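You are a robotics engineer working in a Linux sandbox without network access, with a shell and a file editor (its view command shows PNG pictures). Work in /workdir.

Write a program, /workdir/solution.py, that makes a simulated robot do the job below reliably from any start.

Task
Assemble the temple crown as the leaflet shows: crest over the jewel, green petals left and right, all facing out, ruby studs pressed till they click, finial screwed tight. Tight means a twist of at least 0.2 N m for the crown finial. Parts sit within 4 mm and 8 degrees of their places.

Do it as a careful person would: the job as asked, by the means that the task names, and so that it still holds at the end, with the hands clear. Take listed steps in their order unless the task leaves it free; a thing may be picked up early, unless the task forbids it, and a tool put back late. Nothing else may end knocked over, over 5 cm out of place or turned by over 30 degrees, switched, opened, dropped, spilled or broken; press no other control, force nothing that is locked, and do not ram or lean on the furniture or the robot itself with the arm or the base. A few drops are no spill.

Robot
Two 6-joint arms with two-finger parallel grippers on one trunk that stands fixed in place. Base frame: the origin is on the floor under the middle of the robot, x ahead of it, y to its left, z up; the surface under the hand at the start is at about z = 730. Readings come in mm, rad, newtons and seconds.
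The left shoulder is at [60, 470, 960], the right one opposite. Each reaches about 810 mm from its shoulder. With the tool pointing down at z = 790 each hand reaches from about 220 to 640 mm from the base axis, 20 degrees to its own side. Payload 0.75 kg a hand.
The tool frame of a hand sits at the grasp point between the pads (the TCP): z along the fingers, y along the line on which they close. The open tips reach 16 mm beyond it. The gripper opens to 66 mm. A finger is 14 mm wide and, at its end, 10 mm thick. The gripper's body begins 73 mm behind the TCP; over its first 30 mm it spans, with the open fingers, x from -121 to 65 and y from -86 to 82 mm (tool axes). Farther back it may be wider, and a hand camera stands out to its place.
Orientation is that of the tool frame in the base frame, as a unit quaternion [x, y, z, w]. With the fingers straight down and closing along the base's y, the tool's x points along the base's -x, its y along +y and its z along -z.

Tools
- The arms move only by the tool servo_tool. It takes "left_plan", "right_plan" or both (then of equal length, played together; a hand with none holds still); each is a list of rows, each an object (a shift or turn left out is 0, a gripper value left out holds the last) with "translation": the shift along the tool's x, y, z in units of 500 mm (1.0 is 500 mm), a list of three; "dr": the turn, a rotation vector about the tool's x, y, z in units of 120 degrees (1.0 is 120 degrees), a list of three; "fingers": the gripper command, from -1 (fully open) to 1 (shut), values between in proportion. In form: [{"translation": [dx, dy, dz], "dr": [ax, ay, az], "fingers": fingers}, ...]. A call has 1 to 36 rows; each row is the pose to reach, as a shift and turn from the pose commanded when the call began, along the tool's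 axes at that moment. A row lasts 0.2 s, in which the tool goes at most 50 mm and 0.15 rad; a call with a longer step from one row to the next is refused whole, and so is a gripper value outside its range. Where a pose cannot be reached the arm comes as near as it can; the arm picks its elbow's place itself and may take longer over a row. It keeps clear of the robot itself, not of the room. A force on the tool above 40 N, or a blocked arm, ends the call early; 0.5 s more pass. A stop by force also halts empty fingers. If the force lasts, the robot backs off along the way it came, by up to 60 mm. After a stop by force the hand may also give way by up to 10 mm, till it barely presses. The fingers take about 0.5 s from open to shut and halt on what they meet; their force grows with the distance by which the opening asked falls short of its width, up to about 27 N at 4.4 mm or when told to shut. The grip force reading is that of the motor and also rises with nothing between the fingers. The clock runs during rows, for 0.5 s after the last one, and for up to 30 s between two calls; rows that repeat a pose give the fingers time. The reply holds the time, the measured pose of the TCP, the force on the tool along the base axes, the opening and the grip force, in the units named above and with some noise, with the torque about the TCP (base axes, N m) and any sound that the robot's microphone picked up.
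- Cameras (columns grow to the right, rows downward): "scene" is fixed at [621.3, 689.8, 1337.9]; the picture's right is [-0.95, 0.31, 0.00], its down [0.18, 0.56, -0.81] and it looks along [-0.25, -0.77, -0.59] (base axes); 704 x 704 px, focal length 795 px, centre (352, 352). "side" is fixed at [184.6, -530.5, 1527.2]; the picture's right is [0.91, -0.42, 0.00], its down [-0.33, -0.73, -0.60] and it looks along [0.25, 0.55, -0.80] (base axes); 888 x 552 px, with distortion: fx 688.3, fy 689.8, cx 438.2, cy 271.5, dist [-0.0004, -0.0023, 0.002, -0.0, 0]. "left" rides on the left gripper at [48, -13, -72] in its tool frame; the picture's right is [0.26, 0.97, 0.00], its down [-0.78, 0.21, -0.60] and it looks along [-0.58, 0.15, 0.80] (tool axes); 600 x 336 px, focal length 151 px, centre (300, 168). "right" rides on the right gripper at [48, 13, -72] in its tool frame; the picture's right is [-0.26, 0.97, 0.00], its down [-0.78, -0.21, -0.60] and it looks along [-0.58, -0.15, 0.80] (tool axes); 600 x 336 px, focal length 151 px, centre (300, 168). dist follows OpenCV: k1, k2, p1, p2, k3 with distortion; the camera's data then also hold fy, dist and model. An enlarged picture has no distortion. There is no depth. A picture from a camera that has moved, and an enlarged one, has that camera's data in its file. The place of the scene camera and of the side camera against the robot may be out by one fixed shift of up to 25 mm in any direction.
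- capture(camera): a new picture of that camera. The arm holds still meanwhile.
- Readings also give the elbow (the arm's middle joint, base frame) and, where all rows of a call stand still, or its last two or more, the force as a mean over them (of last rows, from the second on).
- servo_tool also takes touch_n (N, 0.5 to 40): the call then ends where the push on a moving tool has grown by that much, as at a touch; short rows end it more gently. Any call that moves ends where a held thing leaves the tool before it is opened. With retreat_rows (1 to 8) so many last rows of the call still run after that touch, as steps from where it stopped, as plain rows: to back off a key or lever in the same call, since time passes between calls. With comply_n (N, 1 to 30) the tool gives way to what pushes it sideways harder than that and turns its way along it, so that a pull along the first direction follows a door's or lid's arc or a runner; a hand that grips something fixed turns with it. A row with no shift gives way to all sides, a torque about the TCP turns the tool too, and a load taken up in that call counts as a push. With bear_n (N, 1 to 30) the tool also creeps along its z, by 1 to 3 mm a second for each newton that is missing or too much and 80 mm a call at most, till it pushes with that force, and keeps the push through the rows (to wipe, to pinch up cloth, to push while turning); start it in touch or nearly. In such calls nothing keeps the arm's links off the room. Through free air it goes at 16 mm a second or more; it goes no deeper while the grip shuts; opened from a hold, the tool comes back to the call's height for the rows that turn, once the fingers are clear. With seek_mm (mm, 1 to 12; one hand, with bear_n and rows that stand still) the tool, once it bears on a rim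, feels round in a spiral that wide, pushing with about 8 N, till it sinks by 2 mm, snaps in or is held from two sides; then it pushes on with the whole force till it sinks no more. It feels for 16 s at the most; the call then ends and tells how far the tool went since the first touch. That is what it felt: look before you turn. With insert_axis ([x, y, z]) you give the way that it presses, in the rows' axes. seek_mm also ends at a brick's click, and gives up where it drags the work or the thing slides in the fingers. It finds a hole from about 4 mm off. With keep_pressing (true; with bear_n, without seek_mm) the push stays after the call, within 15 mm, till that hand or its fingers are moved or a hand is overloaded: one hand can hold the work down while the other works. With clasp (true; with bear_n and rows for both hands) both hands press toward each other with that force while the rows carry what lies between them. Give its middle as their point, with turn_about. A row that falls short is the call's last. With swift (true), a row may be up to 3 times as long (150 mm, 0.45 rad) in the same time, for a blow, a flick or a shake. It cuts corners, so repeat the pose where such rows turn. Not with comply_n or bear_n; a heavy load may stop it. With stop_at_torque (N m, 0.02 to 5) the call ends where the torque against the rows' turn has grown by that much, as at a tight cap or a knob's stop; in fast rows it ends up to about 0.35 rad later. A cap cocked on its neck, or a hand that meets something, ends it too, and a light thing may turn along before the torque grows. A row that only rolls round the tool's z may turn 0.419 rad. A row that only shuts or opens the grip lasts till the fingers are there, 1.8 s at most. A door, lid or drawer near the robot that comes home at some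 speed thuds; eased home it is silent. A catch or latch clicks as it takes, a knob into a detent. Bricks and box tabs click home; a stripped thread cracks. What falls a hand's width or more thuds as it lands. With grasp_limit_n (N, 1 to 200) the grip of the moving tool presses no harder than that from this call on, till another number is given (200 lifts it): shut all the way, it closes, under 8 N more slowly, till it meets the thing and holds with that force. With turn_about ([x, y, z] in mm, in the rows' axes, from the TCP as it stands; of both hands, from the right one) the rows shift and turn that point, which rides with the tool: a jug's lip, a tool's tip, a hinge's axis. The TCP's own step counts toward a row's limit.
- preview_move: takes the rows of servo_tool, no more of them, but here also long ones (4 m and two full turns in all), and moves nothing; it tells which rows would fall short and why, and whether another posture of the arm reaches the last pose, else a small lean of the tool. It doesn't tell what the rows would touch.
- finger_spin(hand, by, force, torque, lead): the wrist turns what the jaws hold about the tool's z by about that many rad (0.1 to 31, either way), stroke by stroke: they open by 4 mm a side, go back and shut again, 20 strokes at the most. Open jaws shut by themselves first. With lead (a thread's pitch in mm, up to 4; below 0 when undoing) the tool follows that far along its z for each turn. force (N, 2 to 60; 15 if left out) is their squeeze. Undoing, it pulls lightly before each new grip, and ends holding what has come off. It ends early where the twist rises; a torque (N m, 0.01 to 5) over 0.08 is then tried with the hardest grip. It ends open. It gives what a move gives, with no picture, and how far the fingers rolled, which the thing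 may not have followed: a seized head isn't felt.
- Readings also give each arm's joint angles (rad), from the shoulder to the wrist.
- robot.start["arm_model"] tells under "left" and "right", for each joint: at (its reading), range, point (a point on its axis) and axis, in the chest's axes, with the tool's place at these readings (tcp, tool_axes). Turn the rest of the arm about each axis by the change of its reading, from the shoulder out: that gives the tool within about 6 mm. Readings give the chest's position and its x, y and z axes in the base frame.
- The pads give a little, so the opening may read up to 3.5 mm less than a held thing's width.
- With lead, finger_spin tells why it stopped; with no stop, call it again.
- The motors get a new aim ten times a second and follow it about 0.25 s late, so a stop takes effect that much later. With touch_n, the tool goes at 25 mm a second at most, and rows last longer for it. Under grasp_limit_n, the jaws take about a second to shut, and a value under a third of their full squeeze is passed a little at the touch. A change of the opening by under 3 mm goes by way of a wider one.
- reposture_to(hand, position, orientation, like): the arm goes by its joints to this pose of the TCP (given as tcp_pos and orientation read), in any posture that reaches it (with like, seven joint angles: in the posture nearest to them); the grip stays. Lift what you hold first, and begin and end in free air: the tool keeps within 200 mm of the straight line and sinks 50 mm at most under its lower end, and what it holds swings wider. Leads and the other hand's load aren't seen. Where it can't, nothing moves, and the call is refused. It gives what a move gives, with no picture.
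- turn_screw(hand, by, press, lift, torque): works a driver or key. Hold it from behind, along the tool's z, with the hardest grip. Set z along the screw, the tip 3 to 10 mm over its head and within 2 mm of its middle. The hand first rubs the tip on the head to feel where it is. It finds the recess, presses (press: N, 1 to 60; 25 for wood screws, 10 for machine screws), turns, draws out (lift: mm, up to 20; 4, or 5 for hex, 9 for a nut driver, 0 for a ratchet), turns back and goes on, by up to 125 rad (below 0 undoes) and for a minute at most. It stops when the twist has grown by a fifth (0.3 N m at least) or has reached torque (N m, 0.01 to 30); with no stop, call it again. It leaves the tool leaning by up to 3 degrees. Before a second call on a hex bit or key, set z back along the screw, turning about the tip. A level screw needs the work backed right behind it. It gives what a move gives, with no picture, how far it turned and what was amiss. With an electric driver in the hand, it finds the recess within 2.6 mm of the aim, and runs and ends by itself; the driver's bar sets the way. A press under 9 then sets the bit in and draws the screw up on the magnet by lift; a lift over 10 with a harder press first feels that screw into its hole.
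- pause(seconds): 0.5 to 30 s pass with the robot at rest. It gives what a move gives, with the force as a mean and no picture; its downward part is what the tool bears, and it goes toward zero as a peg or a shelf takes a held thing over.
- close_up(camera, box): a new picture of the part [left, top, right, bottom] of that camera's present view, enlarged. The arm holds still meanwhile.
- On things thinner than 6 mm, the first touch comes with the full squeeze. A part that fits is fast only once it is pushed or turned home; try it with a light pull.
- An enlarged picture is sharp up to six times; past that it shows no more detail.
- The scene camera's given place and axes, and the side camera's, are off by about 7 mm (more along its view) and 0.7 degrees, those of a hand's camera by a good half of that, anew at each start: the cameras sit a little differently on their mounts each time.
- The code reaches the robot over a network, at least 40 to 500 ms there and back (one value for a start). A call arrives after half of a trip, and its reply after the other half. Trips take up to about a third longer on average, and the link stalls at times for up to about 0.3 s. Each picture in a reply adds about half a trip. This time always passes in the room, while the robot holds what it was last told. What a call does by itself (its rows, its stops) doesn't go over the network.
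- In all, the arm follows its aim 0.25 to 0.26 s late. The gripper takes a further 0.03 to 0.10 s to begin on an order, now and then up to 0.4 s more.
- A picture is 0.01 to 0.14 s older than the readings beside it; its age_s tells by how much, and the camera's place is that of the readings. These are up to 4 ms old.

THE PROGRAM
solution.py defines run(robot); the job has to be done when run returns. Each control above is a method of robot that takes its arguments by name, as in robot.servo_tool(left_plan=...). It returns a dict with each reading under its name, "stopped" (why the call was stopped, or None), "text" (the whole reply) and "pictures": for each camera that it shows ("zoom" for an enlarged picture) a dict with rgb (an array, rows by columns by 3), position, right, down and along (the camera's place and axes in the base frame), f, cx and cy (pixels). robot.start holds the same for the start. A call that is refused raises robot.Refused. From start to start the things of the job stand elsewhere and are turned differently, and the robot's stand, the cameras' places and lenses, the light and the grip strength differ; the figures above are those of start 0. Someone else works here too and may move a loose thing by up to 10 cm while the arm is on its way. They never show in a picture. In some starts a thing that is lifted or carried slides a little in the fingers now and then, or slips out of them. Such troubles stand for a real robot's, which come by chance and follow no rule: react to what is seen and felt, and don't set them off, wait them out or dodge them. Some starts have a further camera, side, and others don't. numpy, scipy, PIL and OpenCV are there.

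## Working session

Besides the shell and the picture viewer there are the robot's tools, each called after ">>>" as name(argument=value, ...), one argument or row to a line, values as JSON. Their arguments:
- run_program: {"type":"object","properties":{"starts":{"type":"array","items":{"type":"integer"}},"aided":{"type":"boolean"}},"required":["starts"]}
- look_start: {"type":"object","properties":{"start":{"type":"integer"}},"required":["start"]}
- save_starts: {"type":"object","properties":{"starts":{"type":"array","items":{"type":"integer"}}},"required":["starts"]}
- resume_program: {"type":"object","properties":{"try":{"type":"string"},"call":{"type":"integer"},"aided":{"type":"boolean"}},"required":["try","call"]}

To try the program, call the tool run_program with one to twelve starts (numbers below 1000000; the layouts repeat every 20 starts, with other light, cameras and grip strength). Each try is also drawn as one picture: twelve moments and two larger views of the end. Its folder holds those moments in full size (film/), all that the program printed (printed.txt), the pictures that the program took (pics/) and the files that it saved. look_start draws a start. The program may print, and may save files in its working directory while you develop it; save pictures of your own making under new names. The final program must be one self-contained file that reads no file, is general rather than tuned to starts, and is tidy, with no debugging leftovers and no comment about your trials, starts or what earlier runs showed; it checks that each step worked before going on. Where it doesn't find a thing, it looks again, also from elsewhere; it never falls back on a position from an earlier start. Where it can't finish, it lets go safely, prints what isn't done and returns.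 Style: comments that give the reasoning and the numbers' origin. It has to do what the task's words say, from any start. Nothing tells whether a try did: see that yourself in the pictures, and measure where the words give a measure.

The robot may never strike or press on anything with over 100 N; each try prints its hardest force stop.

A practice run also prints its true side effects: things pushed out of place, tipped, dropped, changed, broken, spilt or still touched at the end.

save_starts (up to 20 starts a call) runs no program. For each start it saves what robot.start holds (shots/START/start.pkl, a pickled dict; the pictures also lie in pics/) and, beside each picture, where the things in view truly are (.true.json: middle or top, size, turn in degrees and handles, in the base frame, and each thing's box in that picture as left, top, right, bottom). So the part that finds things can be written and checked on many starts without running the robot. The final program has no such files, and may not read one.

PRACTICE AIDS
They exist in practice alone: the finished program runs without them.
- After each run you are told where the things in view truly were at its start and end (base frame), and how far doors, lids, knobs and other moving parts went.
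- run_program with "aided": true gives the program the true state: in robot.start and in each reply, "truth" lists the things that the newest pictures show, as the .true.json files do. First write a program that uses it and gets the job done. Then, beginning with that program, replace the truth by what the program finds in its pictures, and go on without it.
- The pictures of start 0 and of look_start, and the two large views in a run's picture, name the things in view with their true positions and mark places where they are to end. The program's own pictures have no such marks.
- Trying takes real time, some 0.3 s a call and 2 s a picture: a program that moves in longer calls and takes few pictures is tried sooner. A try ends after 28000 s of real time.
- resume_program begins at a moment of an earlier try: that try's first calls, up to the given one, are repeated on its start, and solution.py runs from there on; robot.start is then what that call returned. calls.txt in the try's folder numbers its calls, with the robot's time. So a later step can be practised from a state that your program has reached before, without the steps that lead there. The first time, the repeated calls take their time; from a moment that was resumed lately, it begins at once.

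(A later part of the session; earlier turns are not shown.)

```bash
cd /workdir && cat src/c_shape.py src/d_tray.py src/e_hand.py src/g_parts.py
```

```text
# ---------------------------------------------------------------------------------------------
# Shapes: unions of convex pieces, which give outlines, hide things and stand in the way
# ---------------------------------------------------------------------------------------------

def box(x, y, z):
    return np.array(list(itertools.product(x, y, z)), float)


def plate(profile, thickness=4.0):
    """Corners of a flat piece across x, from (half width, z) pairs."""
    return np.vstack([box((-thickness / 2, thickness / 2), (-w, w), [z]) for w, z in profile])


def lathe(profile, sides=40):
    """Corners of a piece that is round about z, from (radius, z) pairs."""
    return np.vstack([r * heading(np.arange(sides) * 2 * np.pi / sides) + z * Z for r, z in profile])


def depth_outside(planes, P):
    """How far points are outside a convex piece (a little less off its edges); below 0 inside."""
    return (P @ planes[:, :3].T + planes[:, 3]).max(-1)


def passage(planes, start, way):
    """Where the lines start + t * way enter and leave a convex piece; they miss it unless in this order."""
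    speed = way @ planes[:, :3].T
    speed = np.where(np.abs(speed) < 1e-9, 1e-9, speed)
    t = -(start @ planes[:, :3].T + planes[:, 3]) / speed
    return np.where(speed < 0, t, -np.inf).max(-1), np.where(speed > 0, t, np.inf).min(-1)


def crosses(planes, eye, P):
    """Which sight lines from the eye to the points go through a convex piece."""
    enters, leaves = passage(planes, eye, P - eye)
    return np.maximum(enters, 0) < np.minimum(leaves, 1)


def scatter(triangles, spacing):
    """Points all over these triangles."""
    points = []
    for corners in triangles:
        n = int(np.ptp(corners, axis=0).max() / spacing) + 1
        points.append(np.array([(i, j, n - i - j) for i in range(n + 1) for j in range(n + 1 - i)]) @ corners / n)
    return np.vstack(points)


class Shape:
    """pieces: corner points of each convex piece.  marks: outline rows of holes and slots in faces
    that look along +z, or along -z where they lie at the very bottom.  spacing: of the outline's
    points.  blur: how far beyond its model the real thing may hide something."""

    def __init__(self, pieces, marks=np.zeros((0, 10)), spacing=2.0, blur=0.5):
        self.pieces, self.planes, self.marks, self.blur = pieces, [], marks, blur
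        edges, faces, owners, surface = [], [], [], []
        for index, corners in enumerate(pieces):
            hull = ConvexHull(corners)
            self.planes.append(np.unique(hull.equations.round(4), axis=0))
            for i, k in itertools.product(range(len(hull.simplices)), range(3)):
                j = hull.neighbors[i, k]
                a, b = corners[np.delete(hull.simplices[i], k)]
                n1, n2 = hull.equations[[i, j], :3]
                if i < j and n1 @ n2 < 0.9999:
                    count = int(norm(b - a) / spacing) + 1
                    edges.append(line(a, b, count, unit(n1 + n2), ANY))
                    faces += [(n1, n2)] * count
                    owners += [index] * count
            surface.append(scatter(corners[hull.simplices], 2 * spacing))
        edges, faces, owners = np.vstack(edges), np.array(faces), np.array(owners)
        # An edge that runs along or into another piece isn't one of the whole.
        free = np.all([(owners == i) | (depth_outside(planes, edges[:, :3]) > 0.2)
                       for i, planes in enumerate(self.planes)], 0)
        self.edges, self.faces, self.owners = edges[free], faces[free], owners[free]
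        self.sharp = (self.faces[:, 0] * self.faces[:, 1]).sum(1) < np.cos(35 * DEG)
        points = np.vstack(pieces + surface)
        self.points = points[np.unique((points / (2 * spacing)).round(), axis=0, return_index=True)[1]]
        self.low, self.high = points.min(0), points.max(0)
        self.middle = (self.low + self.high) / 2
        self.radius = np.linalg.norm(points - self.middle, axis=1).max()

    def outline(self, eye):
        """The contour, the sharp edges and the marks that show from there."""
        facing = np.einsum("nij,nj->ni", self.faces, eye - self.edges[:, :3]) > 0
        shown = (facing[:, 0] != facing[:, 1]) | (facing[:, 0] & self.sharp)
        up = np.where(self.marks[:, 2] > self.low[2], 1, -1)
        marks = self.marks[up * unit(eye - self.marks[:, :3])[:, 2] > 0.15]
        E, owners = np.vstack([self.edges[shown], marks]), np.r_[self.owners[shown], [-1] * len(marks)]
        for i, planes in enumerate(self.planes if len(self.planes) > 1 else ()):
            seen = (owners == i) | ~crosses(planes + [0, 0, 0, 0.1], eye, E[:, :3])
            E, owners = E[seen], owners[seen]
        return E

    def hides(self, T, eye, P):
        """Which points the shape at the pose T hides from the eye."""
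        back = inv(T)
        eye, P = apply(back, eye), apply(back, P)
        way, middle = unit(P - eye), self.middle - eye
        near = np.flatnonzero(middle @ middle - (way @ middle) ** 2 < (self.radius + self.blur) ** 2)
        hidden = np.zeros(len(P), bool)
        for planes in self.planes if len(near) else ():
            # Stopping 3 mm short leaves the points in sight that merely lie on the shape.
            hidden[near] |= crosses(planes - [0, 0, 0, self.blur], eye, P[near] - 3 * way[near])
        return hidden

    def distance(self, P):
        """How far the nearest of these points (in the shape's frame) is from it; 40 mm at most."""
        P = P[np.linalg.norm(P - self.middle, axis=1) < self.radius + 40]
        return min(depth_outside(planes, P).min(initial=40.0) for planes in self.planes)
# ---------------------------------------------------------------------------------------------
# The tray.  All measures come from outlines fitted to many pictures.
# ---------------------------------------------------------------------------------------------

TRAY = "tray"  # as the owner of its racks
BASE_RADIUS, BASE_TOP, SLOT_RADIUS = 62.0, 36.0, 52.0
SPINDLE_RADIUS, SPINDLE_TOP = 3.0, 171.0
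MAT = (-119.0, 239.0, -363.6, 363.6)  # x from, x to, y from, y to
TABLE = -15.0                         # the table's level under the mat
MAT_HEIGHT = 730.0 - TABLE            # over the floor
# Racks: middle x, y, half length along x, along y, height.
RACKS = np.array([[-50, -220, 12, 95, 20], [20, -220, 12, 95, 20], [100, -160, 12, 25, 20],
                  [175, -275, 15, 30, 40], [130, 0, 11, 70, 12], [180, 0, 11, 70, 12]], float)
SLAB = Shape([box((MAT[0] - 6, MAT[1] + 6), (MAT[2] - 6, MAT[3] + 6), (TABLE, 0))], spacing=100, blur=0)
RACK_SHAPES = [Shape([box((x - hx, x + hx), (y - hy, y + hy), (0, height))], spacing=20, blur=0)
               for x, y, hx, hy, height in RACKS]


def rack_edges():
    """The racks' edges, each with the normals of its two faces."""
    E, faces = [], []
    for x, y, hx, hy, height in RACKS:
        half = np.array([hx, hy, (height - 1) / 2])  # the lowest mm is lost in the mat's shadow
        middle = np.array([x, y, height - half[2]])
        for k, a, b in itertools.product(range(3), (-1, 1), (-1, 1)):
            along, n1, n2 = np.eye(3)[k], a * np.eye(3)[k - 1], b * np.eye(3)[k - 2]
            centre, reach = middle + (n1 + n2) * half, along * (half - 1)
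            count = int(half[k] / 3.5) + 1
            E.append(line(centre - reach, centre + reach, count, n1 + n2, ON_MAT))
            faces += [(n1, n2)] * count
    return np.vstack(E), np.array(faces)


def flat_edges():
    """The mat's border, and the mouths of the eight slots (17 x 7 mm)."""
    x0, x1, y0, y1 = MAT
    corners = np.array([[x0, y0, -0.8], [x1, y0, -0.8], [x1, y1, -0.8], [x0, y1, -0.8]])
    border = [line(a, b, int(norm(b - a) / 14), np.cross(Z, unit(b - a)), ON_MAT)
              for a, b in zip(corners, np.roll(corners, -1, 0))]
    mouth = np.vstack([line([3.5 * s, -7, 0], [3.5 * s, 7, 0], 6, s * X, ANY) for s in (-1, 1)]
                      + [line([-2, 8.5 * s, 0], [2, 8.5 * s, 0], 3, s * Y, ANY) for s in (-1, 1)])
    return np.vstack(border), np.vstack([placed(slot(a), mouth) for a in range(0, 360, 45)])


def slot(degrees):
    """Pose of a leaf that sits in this slot of the base; a leaf shows its face along its own -x."""
    return pose(SLOT_RADIUS * heading(degrees * DEG) + BASE_TOP * Z, rz(degrees * DEG + np.pi))


RACK_EDGES, RACK_FACES = rack_edges()
MAT_BORDER, SLOT_MOUTHS = flat_edges()
BASE_RIM = circle((BASE_TOP - 0.35) * Z, BASE_RADIUS, 90, ON_MAT)


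def tray_outline(eye, bare_base=False):
    """What of the tray stands out against the mat; the slots count only while they are empty."""
    facing = np.einsum("nij,nj->ni", RACK_FACES, eye - RACK_EDGES[:, :3]) > 0
    E = [RACK_EDGES[facing[:, 0] != facing[:, 1]], MAT_BORDER]
    if bare_base:
        E += [BASE_RIM[((eye - BASE_RIM[:, :3]) * BASE_RIM[:, 6:9]).sum(1) < -10], SLOT_MOUTHS]
    return np.vstack(E)


def contrast(view, mat, E, cameras):
    """For each camera pose, how many outline points have the mat outside and none inside."""
    u, n = edge_normals(view, E)
    depth = view.local(E[:, :3])[:, 2:]
    score = 0
    for side in (1, -1):
        P = view.eye + view.ray(u + 2.5 * side * n) * depth
        d = (P - cameras[:, None, :3, 3]) @ cameras[:, :3, :3]
        score = score + side * sample(mat, d[..., :2] / np.maximum(d[..., 2:], 1) * view.f + view.c).sum(1)
    return score


def fit_tray(view, reaches, bare_base=False, prior=belief(30, 10)):
    """The view with its camera where the tray shows it to be, and the fit."""
    fit = fit_outline([view], lambda eye: tray_outline(eye, bare_base), np.eye(4), reaches, prior, [TRAY])
    return view.at(inv(fit.T) @ view.T), fit


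def search_tray(view, cameras, bare_base):
    """Like fit_tray, starting from the most promising of many camera poses."""
    E = tray_outline(view.eye)
    E = E[view.shows(E[:, :3], [TRAY], -30)][::2]
    if not len(E):
        return fit_tray(view, [2])
    mat = cv2.GaussianBlur(purple(view.rgb), (0, 0), 1.5)
    score = np.concatenate([contrast(view, mat, E, cameras[i:i + 2000]) for i in range(0, len(cameras), 2000)])
    tries = []
    for _ in range(4):
        best = cameras[score.argmax()]
        tries.append(fit_tray(view.at(best), [7, 6, 5, 4, 3, 2], bare_base))
        aim = np.linalg.norm(cameras[:, :3, 3] + 300 * cameras[:, :3, 2] - best[:3, 3] - 300 * best[:3, 2], axis=1)
        score[aim < 15] = -np.inf
    return max(tries, key=lambda t: t[1].hits)


def find_tray(view):
    """A fixed camera's view in the tray frame; the tray is sought all over the arms' reach."""
    nominal = pose([370, -20, MAT_HEIGHT])
    best = None
    for yaw in np.arange(-20, 21, 5) * DEG:
        start = view.at(inv(nominal @ pose(R=rz(yaw))) @ view.told)
        cameras = np.array([shifted(start.T, [x, y, 0]) for x in range(-150, 151, 5) for y in range(-200, 201, 5)])
        found = search_tray(start, cameras, True)
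        if best is None or found[1].hits > best[1].hits:
            best = found
    return best


# ---------------------------------------------------------------------------------------------
# The hand's shape in the tool frame, measured in pictures that each hand took of the other
# ---------------------------------------------------------------------------------------------

TIP = np.array([3.0, 0, 16])  # the middle of the fingertips' ends, a little toward the camera


def finger(side):
    """The finger on the +y or -y side when shut; the cuts are at z = 16, -35, -52 and -73."""
    tip, middle = TIP + box((-5, 5), (0, 2.5 * side), [0]), box((-22, 17), (3 * side, 25 * side), [-35])
    root = box((-29, 26), (3 * side, 28 * side), (-52, -73))
    return Shape([np.vstack([tip, middle]), np.vstack([middle, root])], blur=2.5)


FINGERS = {side: finger(side) for side in (1, -1)}
# The fingers' rail and its plate, the two camera housings, and the wrist.
HAND_BODY = Shape([box((-22, 22), (-86, 86), (-73, -105)), box((-36, 36), (-50, 50), (-95, -105)),
                   box((-121, -30), (-25, 25), (-93, -160)), box((30, 65), (-25, 25), (-70, -105)),
                   box((-40, 40), (-45, 45), (-100, -235))], spacing=5, blur=10)
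LINK = Shape([box((-35, 35), (-35, 35), (-30, 330))], spacing=15, blur=10)  # upper arm or forearm


def finger_points(width):
    return np.vstack([shape.points + side * width / 2 * Y for side, shape in FINGERS.items()])
# ---------------------------------------------------------------------------------------------
# The parts, measured in close-ups.  A part's origin is where it bears when assembled.
# ---------------------------------------------------------------------------------------------

def hole(x, y, z, radius=3.5):
    return circle(np.array([x, y, z]), radius, 14, ANY)


def grip(point, R, overlap, tip=TIP):
    """Tool pose with the axes R whose fingertips reach so far beyond a point."""
    return pose(point - R @ (tip - overlap * Z), R)


class Kind:
    """A sort of part.  grips: (tool pose in the part's frame, width there) for each way to hold it.
    turns: in how many yaws it looks the same, 36 standing for any.  tilts: the angles about its y
    at which it rests on level ground."""

    def __init__(self, name, shape, grips, turns=1, tilts=(0,)):
        self.name, self.shape = name, shape
        self.grips, self.widths = (np.array(column) for column in zip(*grips))
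        self.turns = pose(R=rz(np.arange(turns) * 2 * np.pi / turns))
        self.stances = [rz(yaw * DEG) @ ry(tilt * DEG) for tilt in tilts
                        for yaw in range(0, 360 if tilt % 180 else 360 // turns, 15)]

    def held(self, grip, width):
        """The same kind with no other grip than this."""
        return Kind(self.name, self.shape, [(grip, width)], len(self.turns))


def blade(half_width, height):
    """The pointed outline that the petals and the crest share."""
    return plate(np.array([(0.7, 0), (0.92, 0.15), (1, 0.35), (0.9, 0.55), (0.66, 0.72), (0, 1)]) * [half_width, height])


def leaf(name, pieces, height, edges):
    """A flat part with its face toward -x and a 14 x 15 mm tab.  It is held by its faces at this
    height; one that lies flat is held by its edges, at this (height, width)."""
    grips = [(grip(height * Z, leaning(yaw, lean), 3), 4.0)
             for yaw in (-90 * DEG, 90 * DEG) for lean in np.arange(-45, 46, 7.5) * DEG]
    grips += [(grip(edges[0] * Z, leaning(yaw, lean), 1.2), edges[1])
              for yaw in (0, np.pi) for lean in (-90 * DEG, 90 * DEG)]
    return Kind(name, Shape(pieces + [plate([(5.5, -15), (7, -13.5), (7, 0)])], spacing=1.2), grips, 1, (90, -90))


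def across(height, width, overlap, yaws=(0,), rise=0.0, tip=TIP):
    """Grips across a round part's axis, from all sides; `rise` keeps a leaning tip's corner up."""
    return [(grip((height + rise * abs(np.sin(lean))) * Z, leaning(yaw * DEG, lean), overlap, tip), width)
            for yaw in yaws for lean in np.arange(-180, 180, 7.5) * DEG]


def bead(name, profile, overlap, tilts=(0, 180)):
    """A tier or ring with a 7 mm hole down its middle, held where it is widest."""
    radius, height = max(profile)
    shape = Shape([lathe(profile)], np.vstack([hole(0, 0, 0), hole(0, 0, profile[-1][1])]))
    return Kind(name, shape, across(height, 2 * radius, overlap), 36, tilts)


STUD_CIRCLE, WIDE_SHOULDER = 33.0, 38.0
STUD_HOLES = STUD_CIRCLE * heading(np.arange(30, 360, 60) * DEG) + WIDE_SHOULDER * Z
BASE = Kind("base", Shape([lathe([(62, 0), (62, BASE_TOP)], 60), lathe([(3, BASE_TOP), (3, SPINDLE_TOP)], 16)],
                          SLOT_MOUTHS), across(20, 124, 5))
# The leaves are held above their jewels, which end 24 mm (petals) and 32 mm (crest) over the tab.
RED_PETAL = leaf("red petal", [blade(18, 46)], 33, (16, 36))
GREEN_PETAL = leaf("green petal", [blade(18, 46)], 33, (16, 36))
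CREST = leaf("crest", [blade(19, 68)], 41, (23, 38))
HALO = leaf("halo", [plate([(48.5 * np.sin(a), 92.5 - 48.5 * np.cos(a)) for a in np.arange(0, 181, 10) * DEG]),
                     plate([(9, 0), (9, 50)])], 105, (30, 18))
WIDE_TIER = Kind("wide tier",
                 Shape([lathe([(44.7, 0), (45.1, 20), (44.5, 34), (42.7, WIDE_SHOULDER)], 60),
                        lathe([(20, WIDE_SHOULDER), (20, 56)])],
                       np.vstack([hole(0, 0, 56)] + [hole(*p, 4.0) for p in STUD_HOLES])),
                 [g for g in across(49, 40, 5, range(0, 60, 10)) if g[0][2, 2] < -0.6], 6)
ROUND_TIER = bead("round tier", [(19.3, 0), (25.5, 9), (27.2, 14), (27.25, 17.5), (26.1, 23), (23.2, 28), (18, 32)], 8)
RING = bead("beaded ring", [(19.3, 0), (21, 3.5), (21.6, 6.5), (21, 9.5), (19.3, 13)], 3, [0])  # the same both ways up
SMALL_TIER = bead("small tier", [(17.3, 0), (19.1, 5), (19.8, 10), (19.5, 15), (18, 20), (15.2, 24), (12.1, 27)], 5)
STUD = Kind("ruby stud", Shape([lathe([(6.5, 0), (6.5, 8.5)], 20), lathe([(5.5, 8.5), (5.5, 10.5), (3, 13.3)], 20),
                                lathe([(2.5, -7), (2.5, 0)], 12)], spacing=1.0),
            across(7.5, 13, 3.5, rise=3), 36, [90])
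FINIAL = Kind("finial", Shape([lathe([(13, 0), (13, 12.5)], 30),
                               lathe([(6, 12.5), (10.3, 16.5), (11.5, 21.5), (10.3, 26.5), (5, 31)], 30),
                               lathe([(7, 31), (7, 32), (4, 34)], 20), lathe([(4, 34), (3.4, 39), (0.3, 45.5)], 16)],
                              spacing=1.5), across(8, 26, 4, tip=TIP * Z), 36, (0, 100))
LEAVES, BEADS = (RED_PETAL, GREEN_PETAL, CREST, HALO), (ROUND_TIER, RING, SMALL_TIER)
# Points on what is red or green on a face: the petals' enamel, and the jewels of crest and base.
ENAMEL = np.array([[-2, -10, 16], [-2, 10, 16], [-2, 0, 31], [-2, -5, 7], [-2, 5, 7]], float)
FACES = {RED_PETAL: ENAMEL, GREEN_PETAL: ENAMEL, CREST: box([-3.5], (-1.5, 0, 1.5), (24.5, 27.5)),
         BASE: box([-65], (-2, 0, 2), (16, 20))}
HALF_TURN = pose(R=rz(np.pi))


class Place:
    """Where a part can sit: its pose on a carrier (None for the tray), how deep it goes in to get
    there, and how far the tool may lean from the upright there."""

    def __init__(self, on, seat, depth=0.0, lean=53 * DEG):
        self.on, self.seat, self.depth, self.lean = on, seat, depth, lean
        self.origin = self  # stays with the copies that differ only in yaw, or by a measurement

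    def turned(self, turn):
        other = copy.copy(self)
        other.seat = self.seat @ turn
        return other

    @property
    def T(self):
        return self.seat if self.on is None else self.on.T @ self.seat


class Thing:
    """A part and where it is, or was before it got lost; one in a hand has that arm for a carrier."""

    def __init__(self, kind, place):
        self.kind, self.shape, self.place, self.lost = kind, kind.shape, place, place is None
        self.hold = None  # the grip by which it was taken last

    @property
    def T(self):
        return self.place.T

    @property
    def middle(self):
        return apply(self.T, self.shape.middle)

    def move(self, T):
        """Notes that it is at the pose T, on the same carrier."""
        self.place = copy.copy(self.place)
        self.place.seat = T if self.place.on is None else inv(self.place.on.T) @ T

    def rides_on(self, other):
        on = self.place and self.place.on
        return on is other or isinstance(on, Thing) and on.rides_on(other)


def in_rack(x, y, z, depth):
    return Place(None, pose([x, y, z]), depth)


PETAL_RACKS = [in_rack(x, y, 20, 15) for y in (-150, -220, -290) for x in (-50, 20)]
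CREST_RACK, HALO_STAND = in_rack(100, -160, 20, 15), in_rack(175, -275, 20, 35)
STUD_RACKS = [in_rack(x, y, 12, 7) for x in (180, 130) for y in (-50, 0, 50)]
```

```bash
cd /workdir && cat src/f_arm.py src/h_plan.py
```

```text
# ---------------------------------------------------------------------------------------------
# The arms.  Link lengths and joint ranges are those of robot.start["arm_model"].
# ---------------------------------------------------------------------------------------------

UPPER_ARM, FOREARM, HAND = np.array([60.0, 0, 300]), 300.0, 199.7
# Joint angles that are used: inside the ranges, and away from a straight or folded elbow and from
# a straight wrist, where the arm follows badly.
LOWEST = np.array([-2.5, -0.65, 0.55, -2.6, 0.3, -2.9])
HIGHEST = np.array([2.5, 1.15, 2.5, 2.6, 2.1, 2.9])
# Friction lets each joint rest this far on either side of its aim (rad), as steps to and fro show.
PLAY = np.array([3, 11.5, 8, 1.5, 1.5, 4]) * 1e-3
STIFFNESS = np.array([100, 250, 200, 45, 80, 10]) * 1e3  # N mm for each rad that a joint is off its aim


def forward(q):
    """Tool poses in the shoulder's frame, for one or many sets of six joint angles."""
    q = np.moveaxis(np.asarray(q, float), -1, 0)
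    upper = rz(q[0]) @ ry(q[1])
    fore = upper @ ry(q[2])
    hand = fore @ rz(q[3]) @ ry(q[4]) @ rz(q[5])
    return pose(upper @ UPPER_ARM + fore[..., 2] * FOREARM + hand[..., 2] * HAND, hand)


def backward(T):
    """Joint angles with the elbow up; beyond the reach the elbow comes out straight."""
    wrist = T[..., :3, 3] - T[..., :3, 2] * HAND
    upper, crank = norm(UPPER_ARM), np.arctan2(UPPER_ARM[0], UPPER_ARM[2])
    bend = np.arccos(np.clip(((wrist ** 2).sum(-1) - upper ** 2 - FOREARM ** 2) / (2 * upper * FOREARM), -1, 1))
    waist = np.arctan2(wrist[..., 1], wrist[..., 0])
    shoulder = (np.arctan2(np.hypot(wrist[..., 0], wrist[..., 1]), wrist[..., 2]) - crank
                - np.arctan2(FOREARM * np.sin(bend), upper + FOREARM * np.cos(bend)))
    M = ry(-shoulder - bend - crank) @ rz(-waist) @ T[..., :3, :3]
    return np.stack([waist, shoulder, bend + crank, np.arctan2(M[..., 1, 2], M[..., 0, 2]),
                     np.arccos(np.clip(M[..., 2, 2], -1, 1)), np.arctan2(M[..., 2, 1], -M[..., 2, 0])], -1)


def slack(q):
    """How far the joints stay inside the angles that are used (rad); below 0 outside them."""
    return np.minimum(q - LOWEST, HIGHEST - q).min(-1)


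class Arm:
    """One arm with its hand camera.  Poses are true ones, in the tray frame; joint angles are as read."""

    # How far the joints' zeros (6), the shoulder's frame (6) and the camera's mount (6) may be off.
    DOUBT = np.r_[0.01, 0.01, 0.02, 0.05, 0.05, 0.05, [15] * 3, [0.01] * 3, [4] * 3, [0.007] * 3]

    def __init__(self, robot, side, tray):
        self.robot, self.side = robot, side
        self.shoulder = np.add(robot.start["chest position"], robot.start["arm_model"][side]["point"][1])
        self.root = inv(tray) @ pose(self.shoulder)
        self.errors, self.sightings, self.nudge = np.zeros(18), [], np.eye(4)
        self.opening, self.gripped, self.heard = 66.0, 0.0, []
        self.take(robot.start)
        # A picture tells the tool's pose too, by its camera's; the two readings differ by a fixed shift.
        self.whole = View(robot.start["pictures"][side])
        told = self.whole.told
        self.mount = pose([48.35, 12.8 if side == "right" else -12.8, -72.4], forward(self.q)[:3, :3].T @ told[:3, :3])
        self.bias = forward(self.q)[:3, 3] - (told @ inv(self.mount))[:3, 3]
        self.resume()
        self.adrift = False

    # --- readings and the calibrated model ---

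    def read(self, name):
        return self.reply[f"{self.side}_{name}"]

    def take(self, reply):
        self.reply = reply
        self.heard += re.findall(r"\w+", " ".join(re.findall("heard:(.*)", reply["text"])))
        self.q = backward(pose(self.read("tcp_pos") - self.shoulder,
                               Rotation.from_quat(self.read("orientation")).as_matrix()))

    @property
    def width(self):
        return self.read("gripper_width")

    @property
    def push(self):
        """The upward force on the tool (N); friction alone reads up to 3 going down and -5 going up."""
        return self.read("wrist_force")[2]

    @property
    def tool(self):
        return self.tool_at(self.q)

    T = tool  # as the carrier of what it holds

    @property
    def lens(self):
        """The camera's pose in the tool frame."""
        return self.mount @ small(self.errors[12:])

    def tool_at(self, q):
        return self.nudge @ self.root @ small(self.errors[6:12]) @ forward(q + self.errors[:6])

    def joints_for(self, T):
        return backward(inv(self.nudge @ self.root @ small(self.errors[6:12])) @ T) - self.errors[:6]

    def learn(self, view, information):
        """Fits the arm's errors to all views of the tray so far, of which this is the newest."""
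        # What the model can't follow: about 0.3 mm and 0.1 degrees at the tool.
        lever = np.eye(6)
        lever[:3, 3:] = np.cross(self.tool[:3, 3], np.eye(3)).T
        rest = lever @ np.linalg.inv(belief(0.3, 0.1)) @ lever.T
        weight = np.linalg.inv(np.linalg.inv(information) + rest)
        self.sightings.append((self.q, inv(view.T), np.linalg.cholesky(weight).T))
        q, tray, roots = (np.array(column) for column in zip(*self.sightings))

        def misfit(e):
            return gap(np.eye(4), self.root @ small(e[6:12]) @ forward(q + e[:6]) @ self.mount @ small(e[12:]) @ tray)

        def residuals(e):
            r = (roots @ misfit(e)[..., None])[..., 0]
            r /= (1 + (r ** 2).sum(1, keepdims=True) / 25) ** 0.25  # one bad fit mustn't spoil the rest
            return np.r_[r.ravel(), e / self.DOUBT]

        self.errors = least_squares(residuals, self.errors, x_scale=self.DOUBT, method="lm").x
        # That rest holds for poses near this one, so it is made up for until the next view.
        self.nudge = small(-rest @ weight @ misfit(self.errors)[-1])

    # --- pictures ---

    def picture(self, at=None, zoom=1):
        """A view from the hand camera, enlarged about the point `at`."""
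        whole = self.whole.at(self.tool @ self.lens)
        half = whole.size / zoom / 2
        middle = whole.size / 2 if at is None else np.clip(whole.project(at), half, whole.size - half)
        reply = self.robot.close_up(camera=self.side, box=np.r_[middle - half, middle + half].tolist())
        view = View(reply["pictures"]["zoom"])
        self.q = backward(shifted(view.told @ inv(self.mount), self.bias))
        view.T = self.tool @ self.lens
        return view

    def links(self, q):
        """The poses of the upper arm and of the forearm."""
        upper = self.root @ pose(R=rz(q[..., 0]) @ ry(q[..., 1]))
        return upper, upper @ pose(UPPER_ARM, ry(q[..., 2]))

    def solids(self, q, width):
        """The two fingers, the hand and the links at these joint angles."""
        tool = self.tool_at(q)
        fingers = [(self, shape, tool @ pose(side * width / 2 * Y)) for side, shape in FINGERS.items()]
        return fingers + [(self, HAND_BODY, tool)] + [(self, LINK, T) for T in self.links(q)]

    # --- moves ---

    def resume(self):
        """Takes the readings for the aim, after the robot has set that by itself."""
        self.aim = self.goal = self.q
        self.sag, self.edge, self.adrift = np.zeros(6), np.zeros(6), True

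    def anchor(self):
        """Makes the aim known again, in free air: rows only tell how far it is to move."""
        q = self.q
        try:
            self.take(self.robot.reposture_to(hand=self.side, position=self.read("tcp_pos"),
                                              orientation=self.read("orientation"), like=self.read("joint angles")))
        except self.robot.Refused:
            return
        self.resume()
        self.aim, self.goal, self.adrift = q, q, False

    def send(self, aims, **options):
        """Plays these aims for the joints, a row each; a row that would be too long is split."""
        aims = np.vstack([self.aim, aims])
        d = gap(forward(aims[:-1]), forward(aims[1:]))
        counts = np.maximum(np.linalg.norm(d[:, :3], axis=1) / 45, np.linalg.norm(d[:, 3:], axis=1) / 0.14) + 1
        aims = np.vstack([np.linspace(a, b, int(n) + 1)[1:] for a, b, n in zip(aims, aims[1:], counts)])
        for first in range(0, len(aims), 36):
            part = aims[first:first + 36]
            steps = gap(np.eye(4), inv(forward(self.aim)) @ forward(part))
            plan = [{"translation": (s[:3] / 500).tolist(), "dr": (s[3:] / (120 * DEG)).tolist(),
                     "fingers": float(np.clip(1 - self.opening / 33, -1, 1))} for s in steps]
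            self.take(self.robot.servo_tool(**{self.side + "_plan": plan}, **options))
            self.aim = part[-1]
            if self.reply["stopped"]:
                self.resume()
                return False
        return True

    def follow(self, goals, opening=None, **options):
        """Leads the joints through the goals, and makes up for sag and friction."""
        aims = []
        for goal in np.clip(goals, LOWEST - 0.1, HIGHEST + 0.05):
            self.edge = np.where(np.abs(goal - self.goal) > 1e-4, np.sign(goal - self.goal), self.edge)
            self.goal = goal
            aims.append(goal + self.sag + PLAY * self.edge)
        if opening is not None:
            self.opening = opening
        return self.send(aims, **options)

    def swing(self, corners, step=35.0, **options):
        """Goes through these joint angles, straight in joint space, and eases off at both ends."""
        corners = np.array([self.goal] + list(corners))
        fine = np.vstack([np.linspace(a, b, 30) for a, b in zip(corners, corners[1:])])
        T = forward(fine)
        d = gap(T[:-1], T[1:])
        # A row may go 50 mm and turn 0.15 rad; the rest is left for the change of friction.
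        cost = np.maximum(np.linalg.norm(d[:, :3], axis=1) / step, np.linalg.norm(d[:, 3:], axis=1) / 0.115)
        way = np.r_[0, np.cumsum(cost + 1e-9)]
        count = int(way[-1]) + 2
        at = np.interp(np.arange(1, count + 1), [0, 1, count - 1, count], [0, 0.5, count - 1.5, count - 1])
        goals = np.array([np.interp(at / (count - 1) * way[-1], way, column) for column in fine.T]).T
        return self.follow(goals, **options)

    def glide(self, T, step=10.0, rest=0, **options):
        """Goes straight to the pose T, at so many mm a row, and rests there for some rows."""
        start = self.tool_at(self.goal)
        d = gap(start, T)
        count = int(max(norm(d[:3]) / step, norm(d[3:]) / 0.1)) + 1
        along = np.minimum(np.arange(1, count + rest + 1) / count, 1)
        return self.follow([self.joints_for(between(start, T, t)) for t in along], **options)

    def grip(self, opening, **options):
        """Sets the fingers; the second row gives them time."""
        return self.follow([self.goal] * 2, opening, **options)

    def miss(self, T, point=(0, 0, 0)):
        """Where a point that rides with the tool is, from where it would be at the pose T."""
        return apply(self.tool, point) - apply(T, point)

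    def levers(self, point):
        """How a point that rides with the tool shifts (mm) and turns with each joint (6 x 6, for a rad)."""
        return gap(self.tool @ pose(point), self.tool_at(self.q + 1e-4 * np.eye(6)) @ pose(point)).T / 1e-4

    def steer(self, T, drop, point):
        """One step down the upright through the pose T, which also corrects the aim sideways."""
        level = shifted(T, self.miss(T, point)[2] * Z)
        here, goal = self.joints_for(level), self.joints_for(shifted(level, -drop * Z))
        # Each move strays by some 0.4 mm, so a small miss is only made up for in part.
        gain = np.interp(norm(self.miss(T, point)[:2]), [0.5, 2], [0.5, 0.9])
        wanted = step = goal - here + gain * (here - self.q)
        # Turning a joint back across its play is unsure by mm.  So where one of the stiff joints would
        # have to for a small step, it waits, as long as the others can stand in for it.
        levers = self.levers(point) * np.c_[[1, 1, 1, 20, 20, 20]]  # a degree counts as 0.35 mm
        waiting = np.zeros(6, bool)
        for joint in (1, 2, 0, 5, 1):
            if step[joint] * self.edge[joint] < 0 and abs(step[joint]) < 0.015:
                trial = waiting | (np.arange(6) == joint)
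                other = np.linalg.lstsq(levers * ~trial, levers @ wanted, rcond=1e-3)[0] * ~trial
                if norm(levers @ (other - wanted)) < 0.45:
                    waiting, step = trial, other
        edge = np.where(step != 0, np.sign(step), self.edge)
        aim = self.goal + self.sag + step + PLAY * edge
        self.goal, self.sag, self.edge = goal, aim - goal - PLAY * edge, edge
        if not self.send(np.linspace(self.aim, aim, int(drop / 8) + 2)[1:]):
            raise Trouble(f"the {self.side} hand was stopped on its way down")

    def descend(self, T, height, within, point=TIP):
        """Goes down through free air until that point is so high over where it is at the pose T, and
        no more than `within` aside.  The arm repeats to half a mm as long as it keeps going one way."""
        spare = 3
        for _ in range(25):
            miss = self.miss(T, point)
            left = miss[2] - height
            if left > 0.4 + within / 2:
                self.steer(T, min(left, max(0.6 * left, 2.5 * within)), point)
            elif norm(miss[:2]) > within and spare:
                self.steer(T, 0, point)
                spare -= 1
            else:
                return

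    def lift(self, height, step=15.0):
        """Raises the tool by so many mm as read, which may take a higher aim; False if it is held fast."""
        top = self.tool[2, 3] + height
        for _ in range(4):
            left = top - self.tool[2, 3]
            if left < 2.5:
                break
            if not self.glide(shifted(self.tool_at(self.goal), left * Z), step) or self.push < -12:
                return False
        return True

    def settle(self):
        """Takes the height at which the tool is held up for its goal."""
        goal = self.tool_at(self.goal)
        self.goal = self.joints_for(shifted(goal, (self.tool[2, 3] - goal[2, 3]) * Z))

    def bear(self, force, point):
        """Bears down on what stops that point, with about so many N beyond the friction, by 2 N a row.

        A lower goal would push sideways as well, since the arm is softer in some ways than in others;
        so each joint's aim is moved by what its share of this force bends it."""
        self.settle()
        bend = -self.levers(point)[2] / STIFFNESS
        aim = self.goal + self.sag + PLAY * np.sign(bend) + force * bend
        self.edge = np.sign(bend)
        return self.send(np.linspace(self.aim, aim, int(abs(force - self.push) / 2) + 2)[1:])

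    def relax(self):
        """Stops pushing, without moving: the aims go to the middle of the joints' play."""
        self.settle()
        self.edge = np.zeros(6)
        self.send([self.goal + self.sag] * 2)

    def roll(self, angle, **options):
        """Turns the last joint to this angle, and keeps the aims of the others."""
        turn = (angle - self.goal[5]) * np.eye(6)[5]
        self.goal = self.goal + turn
        return self.send(np.linspace(self.aim, self.aim + turn, int(abs(turn[5]) / 0.13) + 2)[1:], **options)
# ---------------------------------------------------------------------------------------------
# Room to move.  Hands come to the work straight from above, so a map of heights tells it all.
# ---------------------------------------------------------------------------------------------

def placed_pieces(shape, T):
    return [(apply(T, corners), planes @ inv(T)) for corners, planes in zip(shape.pieces, shape.planes)]


class Relief:
    """The heights of all that stands about, a pixel to the mm."""

    CORNER, SIZE = np.array([-330, -660]), np.array([800, 1320])

    def __init__(self, solids, ground=None):
        """solids: (shape, pose) of all that stands on another relief or on the table."""
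        height = np.full(self.SIZE, TABLE, np.float32) if ground is None else ground.height.copy()
        for corners, planes in (piece for solid in solids for piece in placed_pieces(*solid)):
            low = np.clip(corners.min(0)[:2] - self.CORNER, 0, self.SIZE).astype(int)
            high = np.clip(corners.max(0)[:2] - self.CORNER + 2, 0, self.SIZE).astype(int)
            area = np.s_[low[0]:high[0], low[1]:high[1]]
            xy = np.moveaxis(np.mgrid[area], 0, -1) + self.CORNER
            bottom, top = passage(planes, np.dstack([xy, 0 * xy[..., 0]]), Z)
            height[area] = np.maximum(height[area], np.where(bottom < top, top, TABLE))
        self.height, self.grown = height, {}

    def widened(self, margin):
        if margin not in self.grown:
            disc = cv2.getStructuringElement(cv2.MORPH_ELLIPSE, (2 * margin + 1,) * 2)
            self.grown[margin] = cv2.dilate(np.ceil(self.height).astype(np.int16), disc).ravel()
        return self.grown[margin]

    def cells(self, T, points):
        """The map's cells under the points at each of the poses T, and the points' heights."""
        P = T[:, :3, :3].astype(np.float32) @ points.T.astype(np.float32) + T[:, :3, 3:].astype(np.float32)
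        i, j = (np.clip(P[:, k] - self.CORNER[k] + 0.5, 0, self.SIZE[k] - 1).astype(np.int32) for k in (0, 1))
        return i * self.SIZE[1] + j, P[:, 2]

    def under(self, T, points):
        return self.height.ravel()[self.cells(T, points)[0]]

    def rise(self, T, points, margins):
        """How far the points at each of the poses T must rise to be clear by each sideways margin."""
        cells, heights = self.cells(T, points)
        return np.array([(self.widened(margin)[cells] - heights).max(1) for margin in margins])

    def squeeze(self, T, width):
        """The cost of having the hand at the poses T: 0 with 6 mm around the fingers, inf where it hits."""
        fingers = self.rise(T, finger_points(width), (1, 2, 3, 4, 6)) < 0
        body = self.rise(T, HAND_BODY.points, (4, 6, 8, 11, 15)) < -6
        return np.array([np.inf, 8, 4, 2, 1, 0])[(fingers & body).sum(0)]


class Passage:
    """Tells where an arm is free to travel, with its fingers so far open and the points of its load."""

    # On its way the arm strays by up to a cm sideways and sags by up to 15 mm.  The narrower
    # margins do only near the ends of a route.
    ASIDE, BELOW = (15, 8, 4, 2), np.array([22, 12, 6, 2])

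    def __init__(self, arm, relief, width, loads):
        self.arm, self.relief = arm, relief
        self.points = np.vstack([finger_points(width)[::3], HAND_BODY.points] + loads)

    def headroom(self, T):
        """How far the hand must rise from the pose T to travel freely."""
        return self.relief.rise(T[None], self.points, self.ASIDE[:1])[0, 0] + self.BELOW[0] + 1

    def grade(self, q):
        """How many of the margins hand and forearm keep at these joint angles."""
        rise = np.maximum(self.relief.rise(self.arm.tool_at(q), self.points, self.ASIDE),
                          self.relief.rise(self.arm.links(q)[1], LINK.points, self.ASIDE))
        return (rise < -self.BELOW[:, None]).sum(0)

    def route(self, start, goal):
        """The joint angles at the corners of a free route, found among random ones near the straight one."""
        ends = np.array([start, goal])
        spots, grades = self.arm.tool_at(ends)[:, :3, 3], self.grade(ends)

        def free(q):
            near = np.linalg.norm(self.arm.tool_at(q)[:, None, :3, 3] - spots, axis=-1) < 50
            return self.grade(q) >= np.where(near, grades, len(self.ASIDE)).min(1)

        def length(step):
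            return np.linalg.norm(step * [500, 500, 400, 250, 250, 150], axis=-1)

        rng = np.random.default_rng(0)
        along = np.clip(rng.uniform(-0.3, 1.3, (400, 1)), 0, 1)
        aside = rng.normal(size=(400, 6)) * [0.15, 0.3, 0.3, 0.3, 0.3, 0.2] * rng.uniform(0, 1.3, (400, 1))
        nodes = np.clip(start + along * (goal - start) + aside, LOWEST, HIGHEST)
        nodes = np.vstack([ends, nodes[free(nodes)]])
        cost = length(nodes[:, None] - nodes) + 30
        # Only the legs of the shortest route are checked; a blocked one is struck out.
        for _ in range(1500):
            lengths, before = dijkstra(cost, indices=1, return_predecessors=True)
            if np.isinf(lengths[0]):
                break
            route = [0]
            while route[-1] != 1:
                route.append(before[route[-1]])
            for i, j in zip(route, route[1:]):
                if not free(np.linspace(nodes[i], nodes[j], int(cost[i, j] / 6))).all():
                    cost[i, j] = cost[j, i] = np.inf
                    break
            else:
                return nodes[route[1:]]
        raise Trouble(f"there is no free way for the {self.arm.side} arm")


def furniture(tray):
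    """The mat, the racks, the slanted leaflet beyond them, the corner's walls, and the robot's own platform."""
    pieces = [np.vstack([box((268, 470), (-400, 400), [TABLE]), box((418, 470), (-400, 400), [240])]),
              box((-330, 470), (-660, -640), (TABLE, 900)), box((460, 470), (-660, 660), (TABLE, 900)),
              apply(inv(tray), box((-100, 175), (-700, 700), (700, 808)))]
    return Relief([(shape, pose()) for shape in [Shape(pieces, spacing=100), SLAB] + RACK_SHAPES])


def opening_for(width, spare):
    return np.minimum(width + spare, 66.0)


TAKING, LEAVING = 14.0, 7.0  # how much wider than a part the fingers open to take and to leave it


class Access:
    """The cheapest yaw in which each arm can hold a part by each of its grips at a place.

    cost and turn have a row for each arm and a column for each grip."""

    def __init__(self, arms, relief, kind, place, spare):
        self.place = place
        T = place.T @ kind.turns[None] @ kind.grips[:, None]
        tilt = np.arccos(np.clip(-T[..., 2, 2], -1, 1))
        # The joints need room where the part sits, and where it has come clear.
        lifted = shifted(T, (place.depth + 25) * Z)
        room = np.array([np.minimum(slack(arm.joints_for(T)), slack(arm.joints_for(lifted))) for arm in arms])
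        usable = (room > 0) & (tilt < place.lean)
        cost = np.full(tilt.shape, np.inf)
        for width in np.unique(kind.widths):
            these = usable.any(0) & (kind.widths == width)[:, None]
            if these.any():
                cost[these] = relief.squeeze(T[these], opening_for(width, spare))
        cost = cost + (tilt / (45 * DEG)) ** 2 + 3 * ramp(room, 0.3, 0) ** 2 - 0.3 * np.minimum(room, 0.8)
        cost[~usable] = np.inf
        cost[[arm is place.on for arm in arms]] = np.inf
        self.cost, self.turn = cost.min(-1), cost.argmin(-1)


def best_carry(source, target):
    """The cheapest (cost, arm's index, grip's index) that serves at both places."""
    cost = source.cost + target.cost
    return (cost.min(),) + np.unravel_index(cost.argmin(), cost.shape)
```

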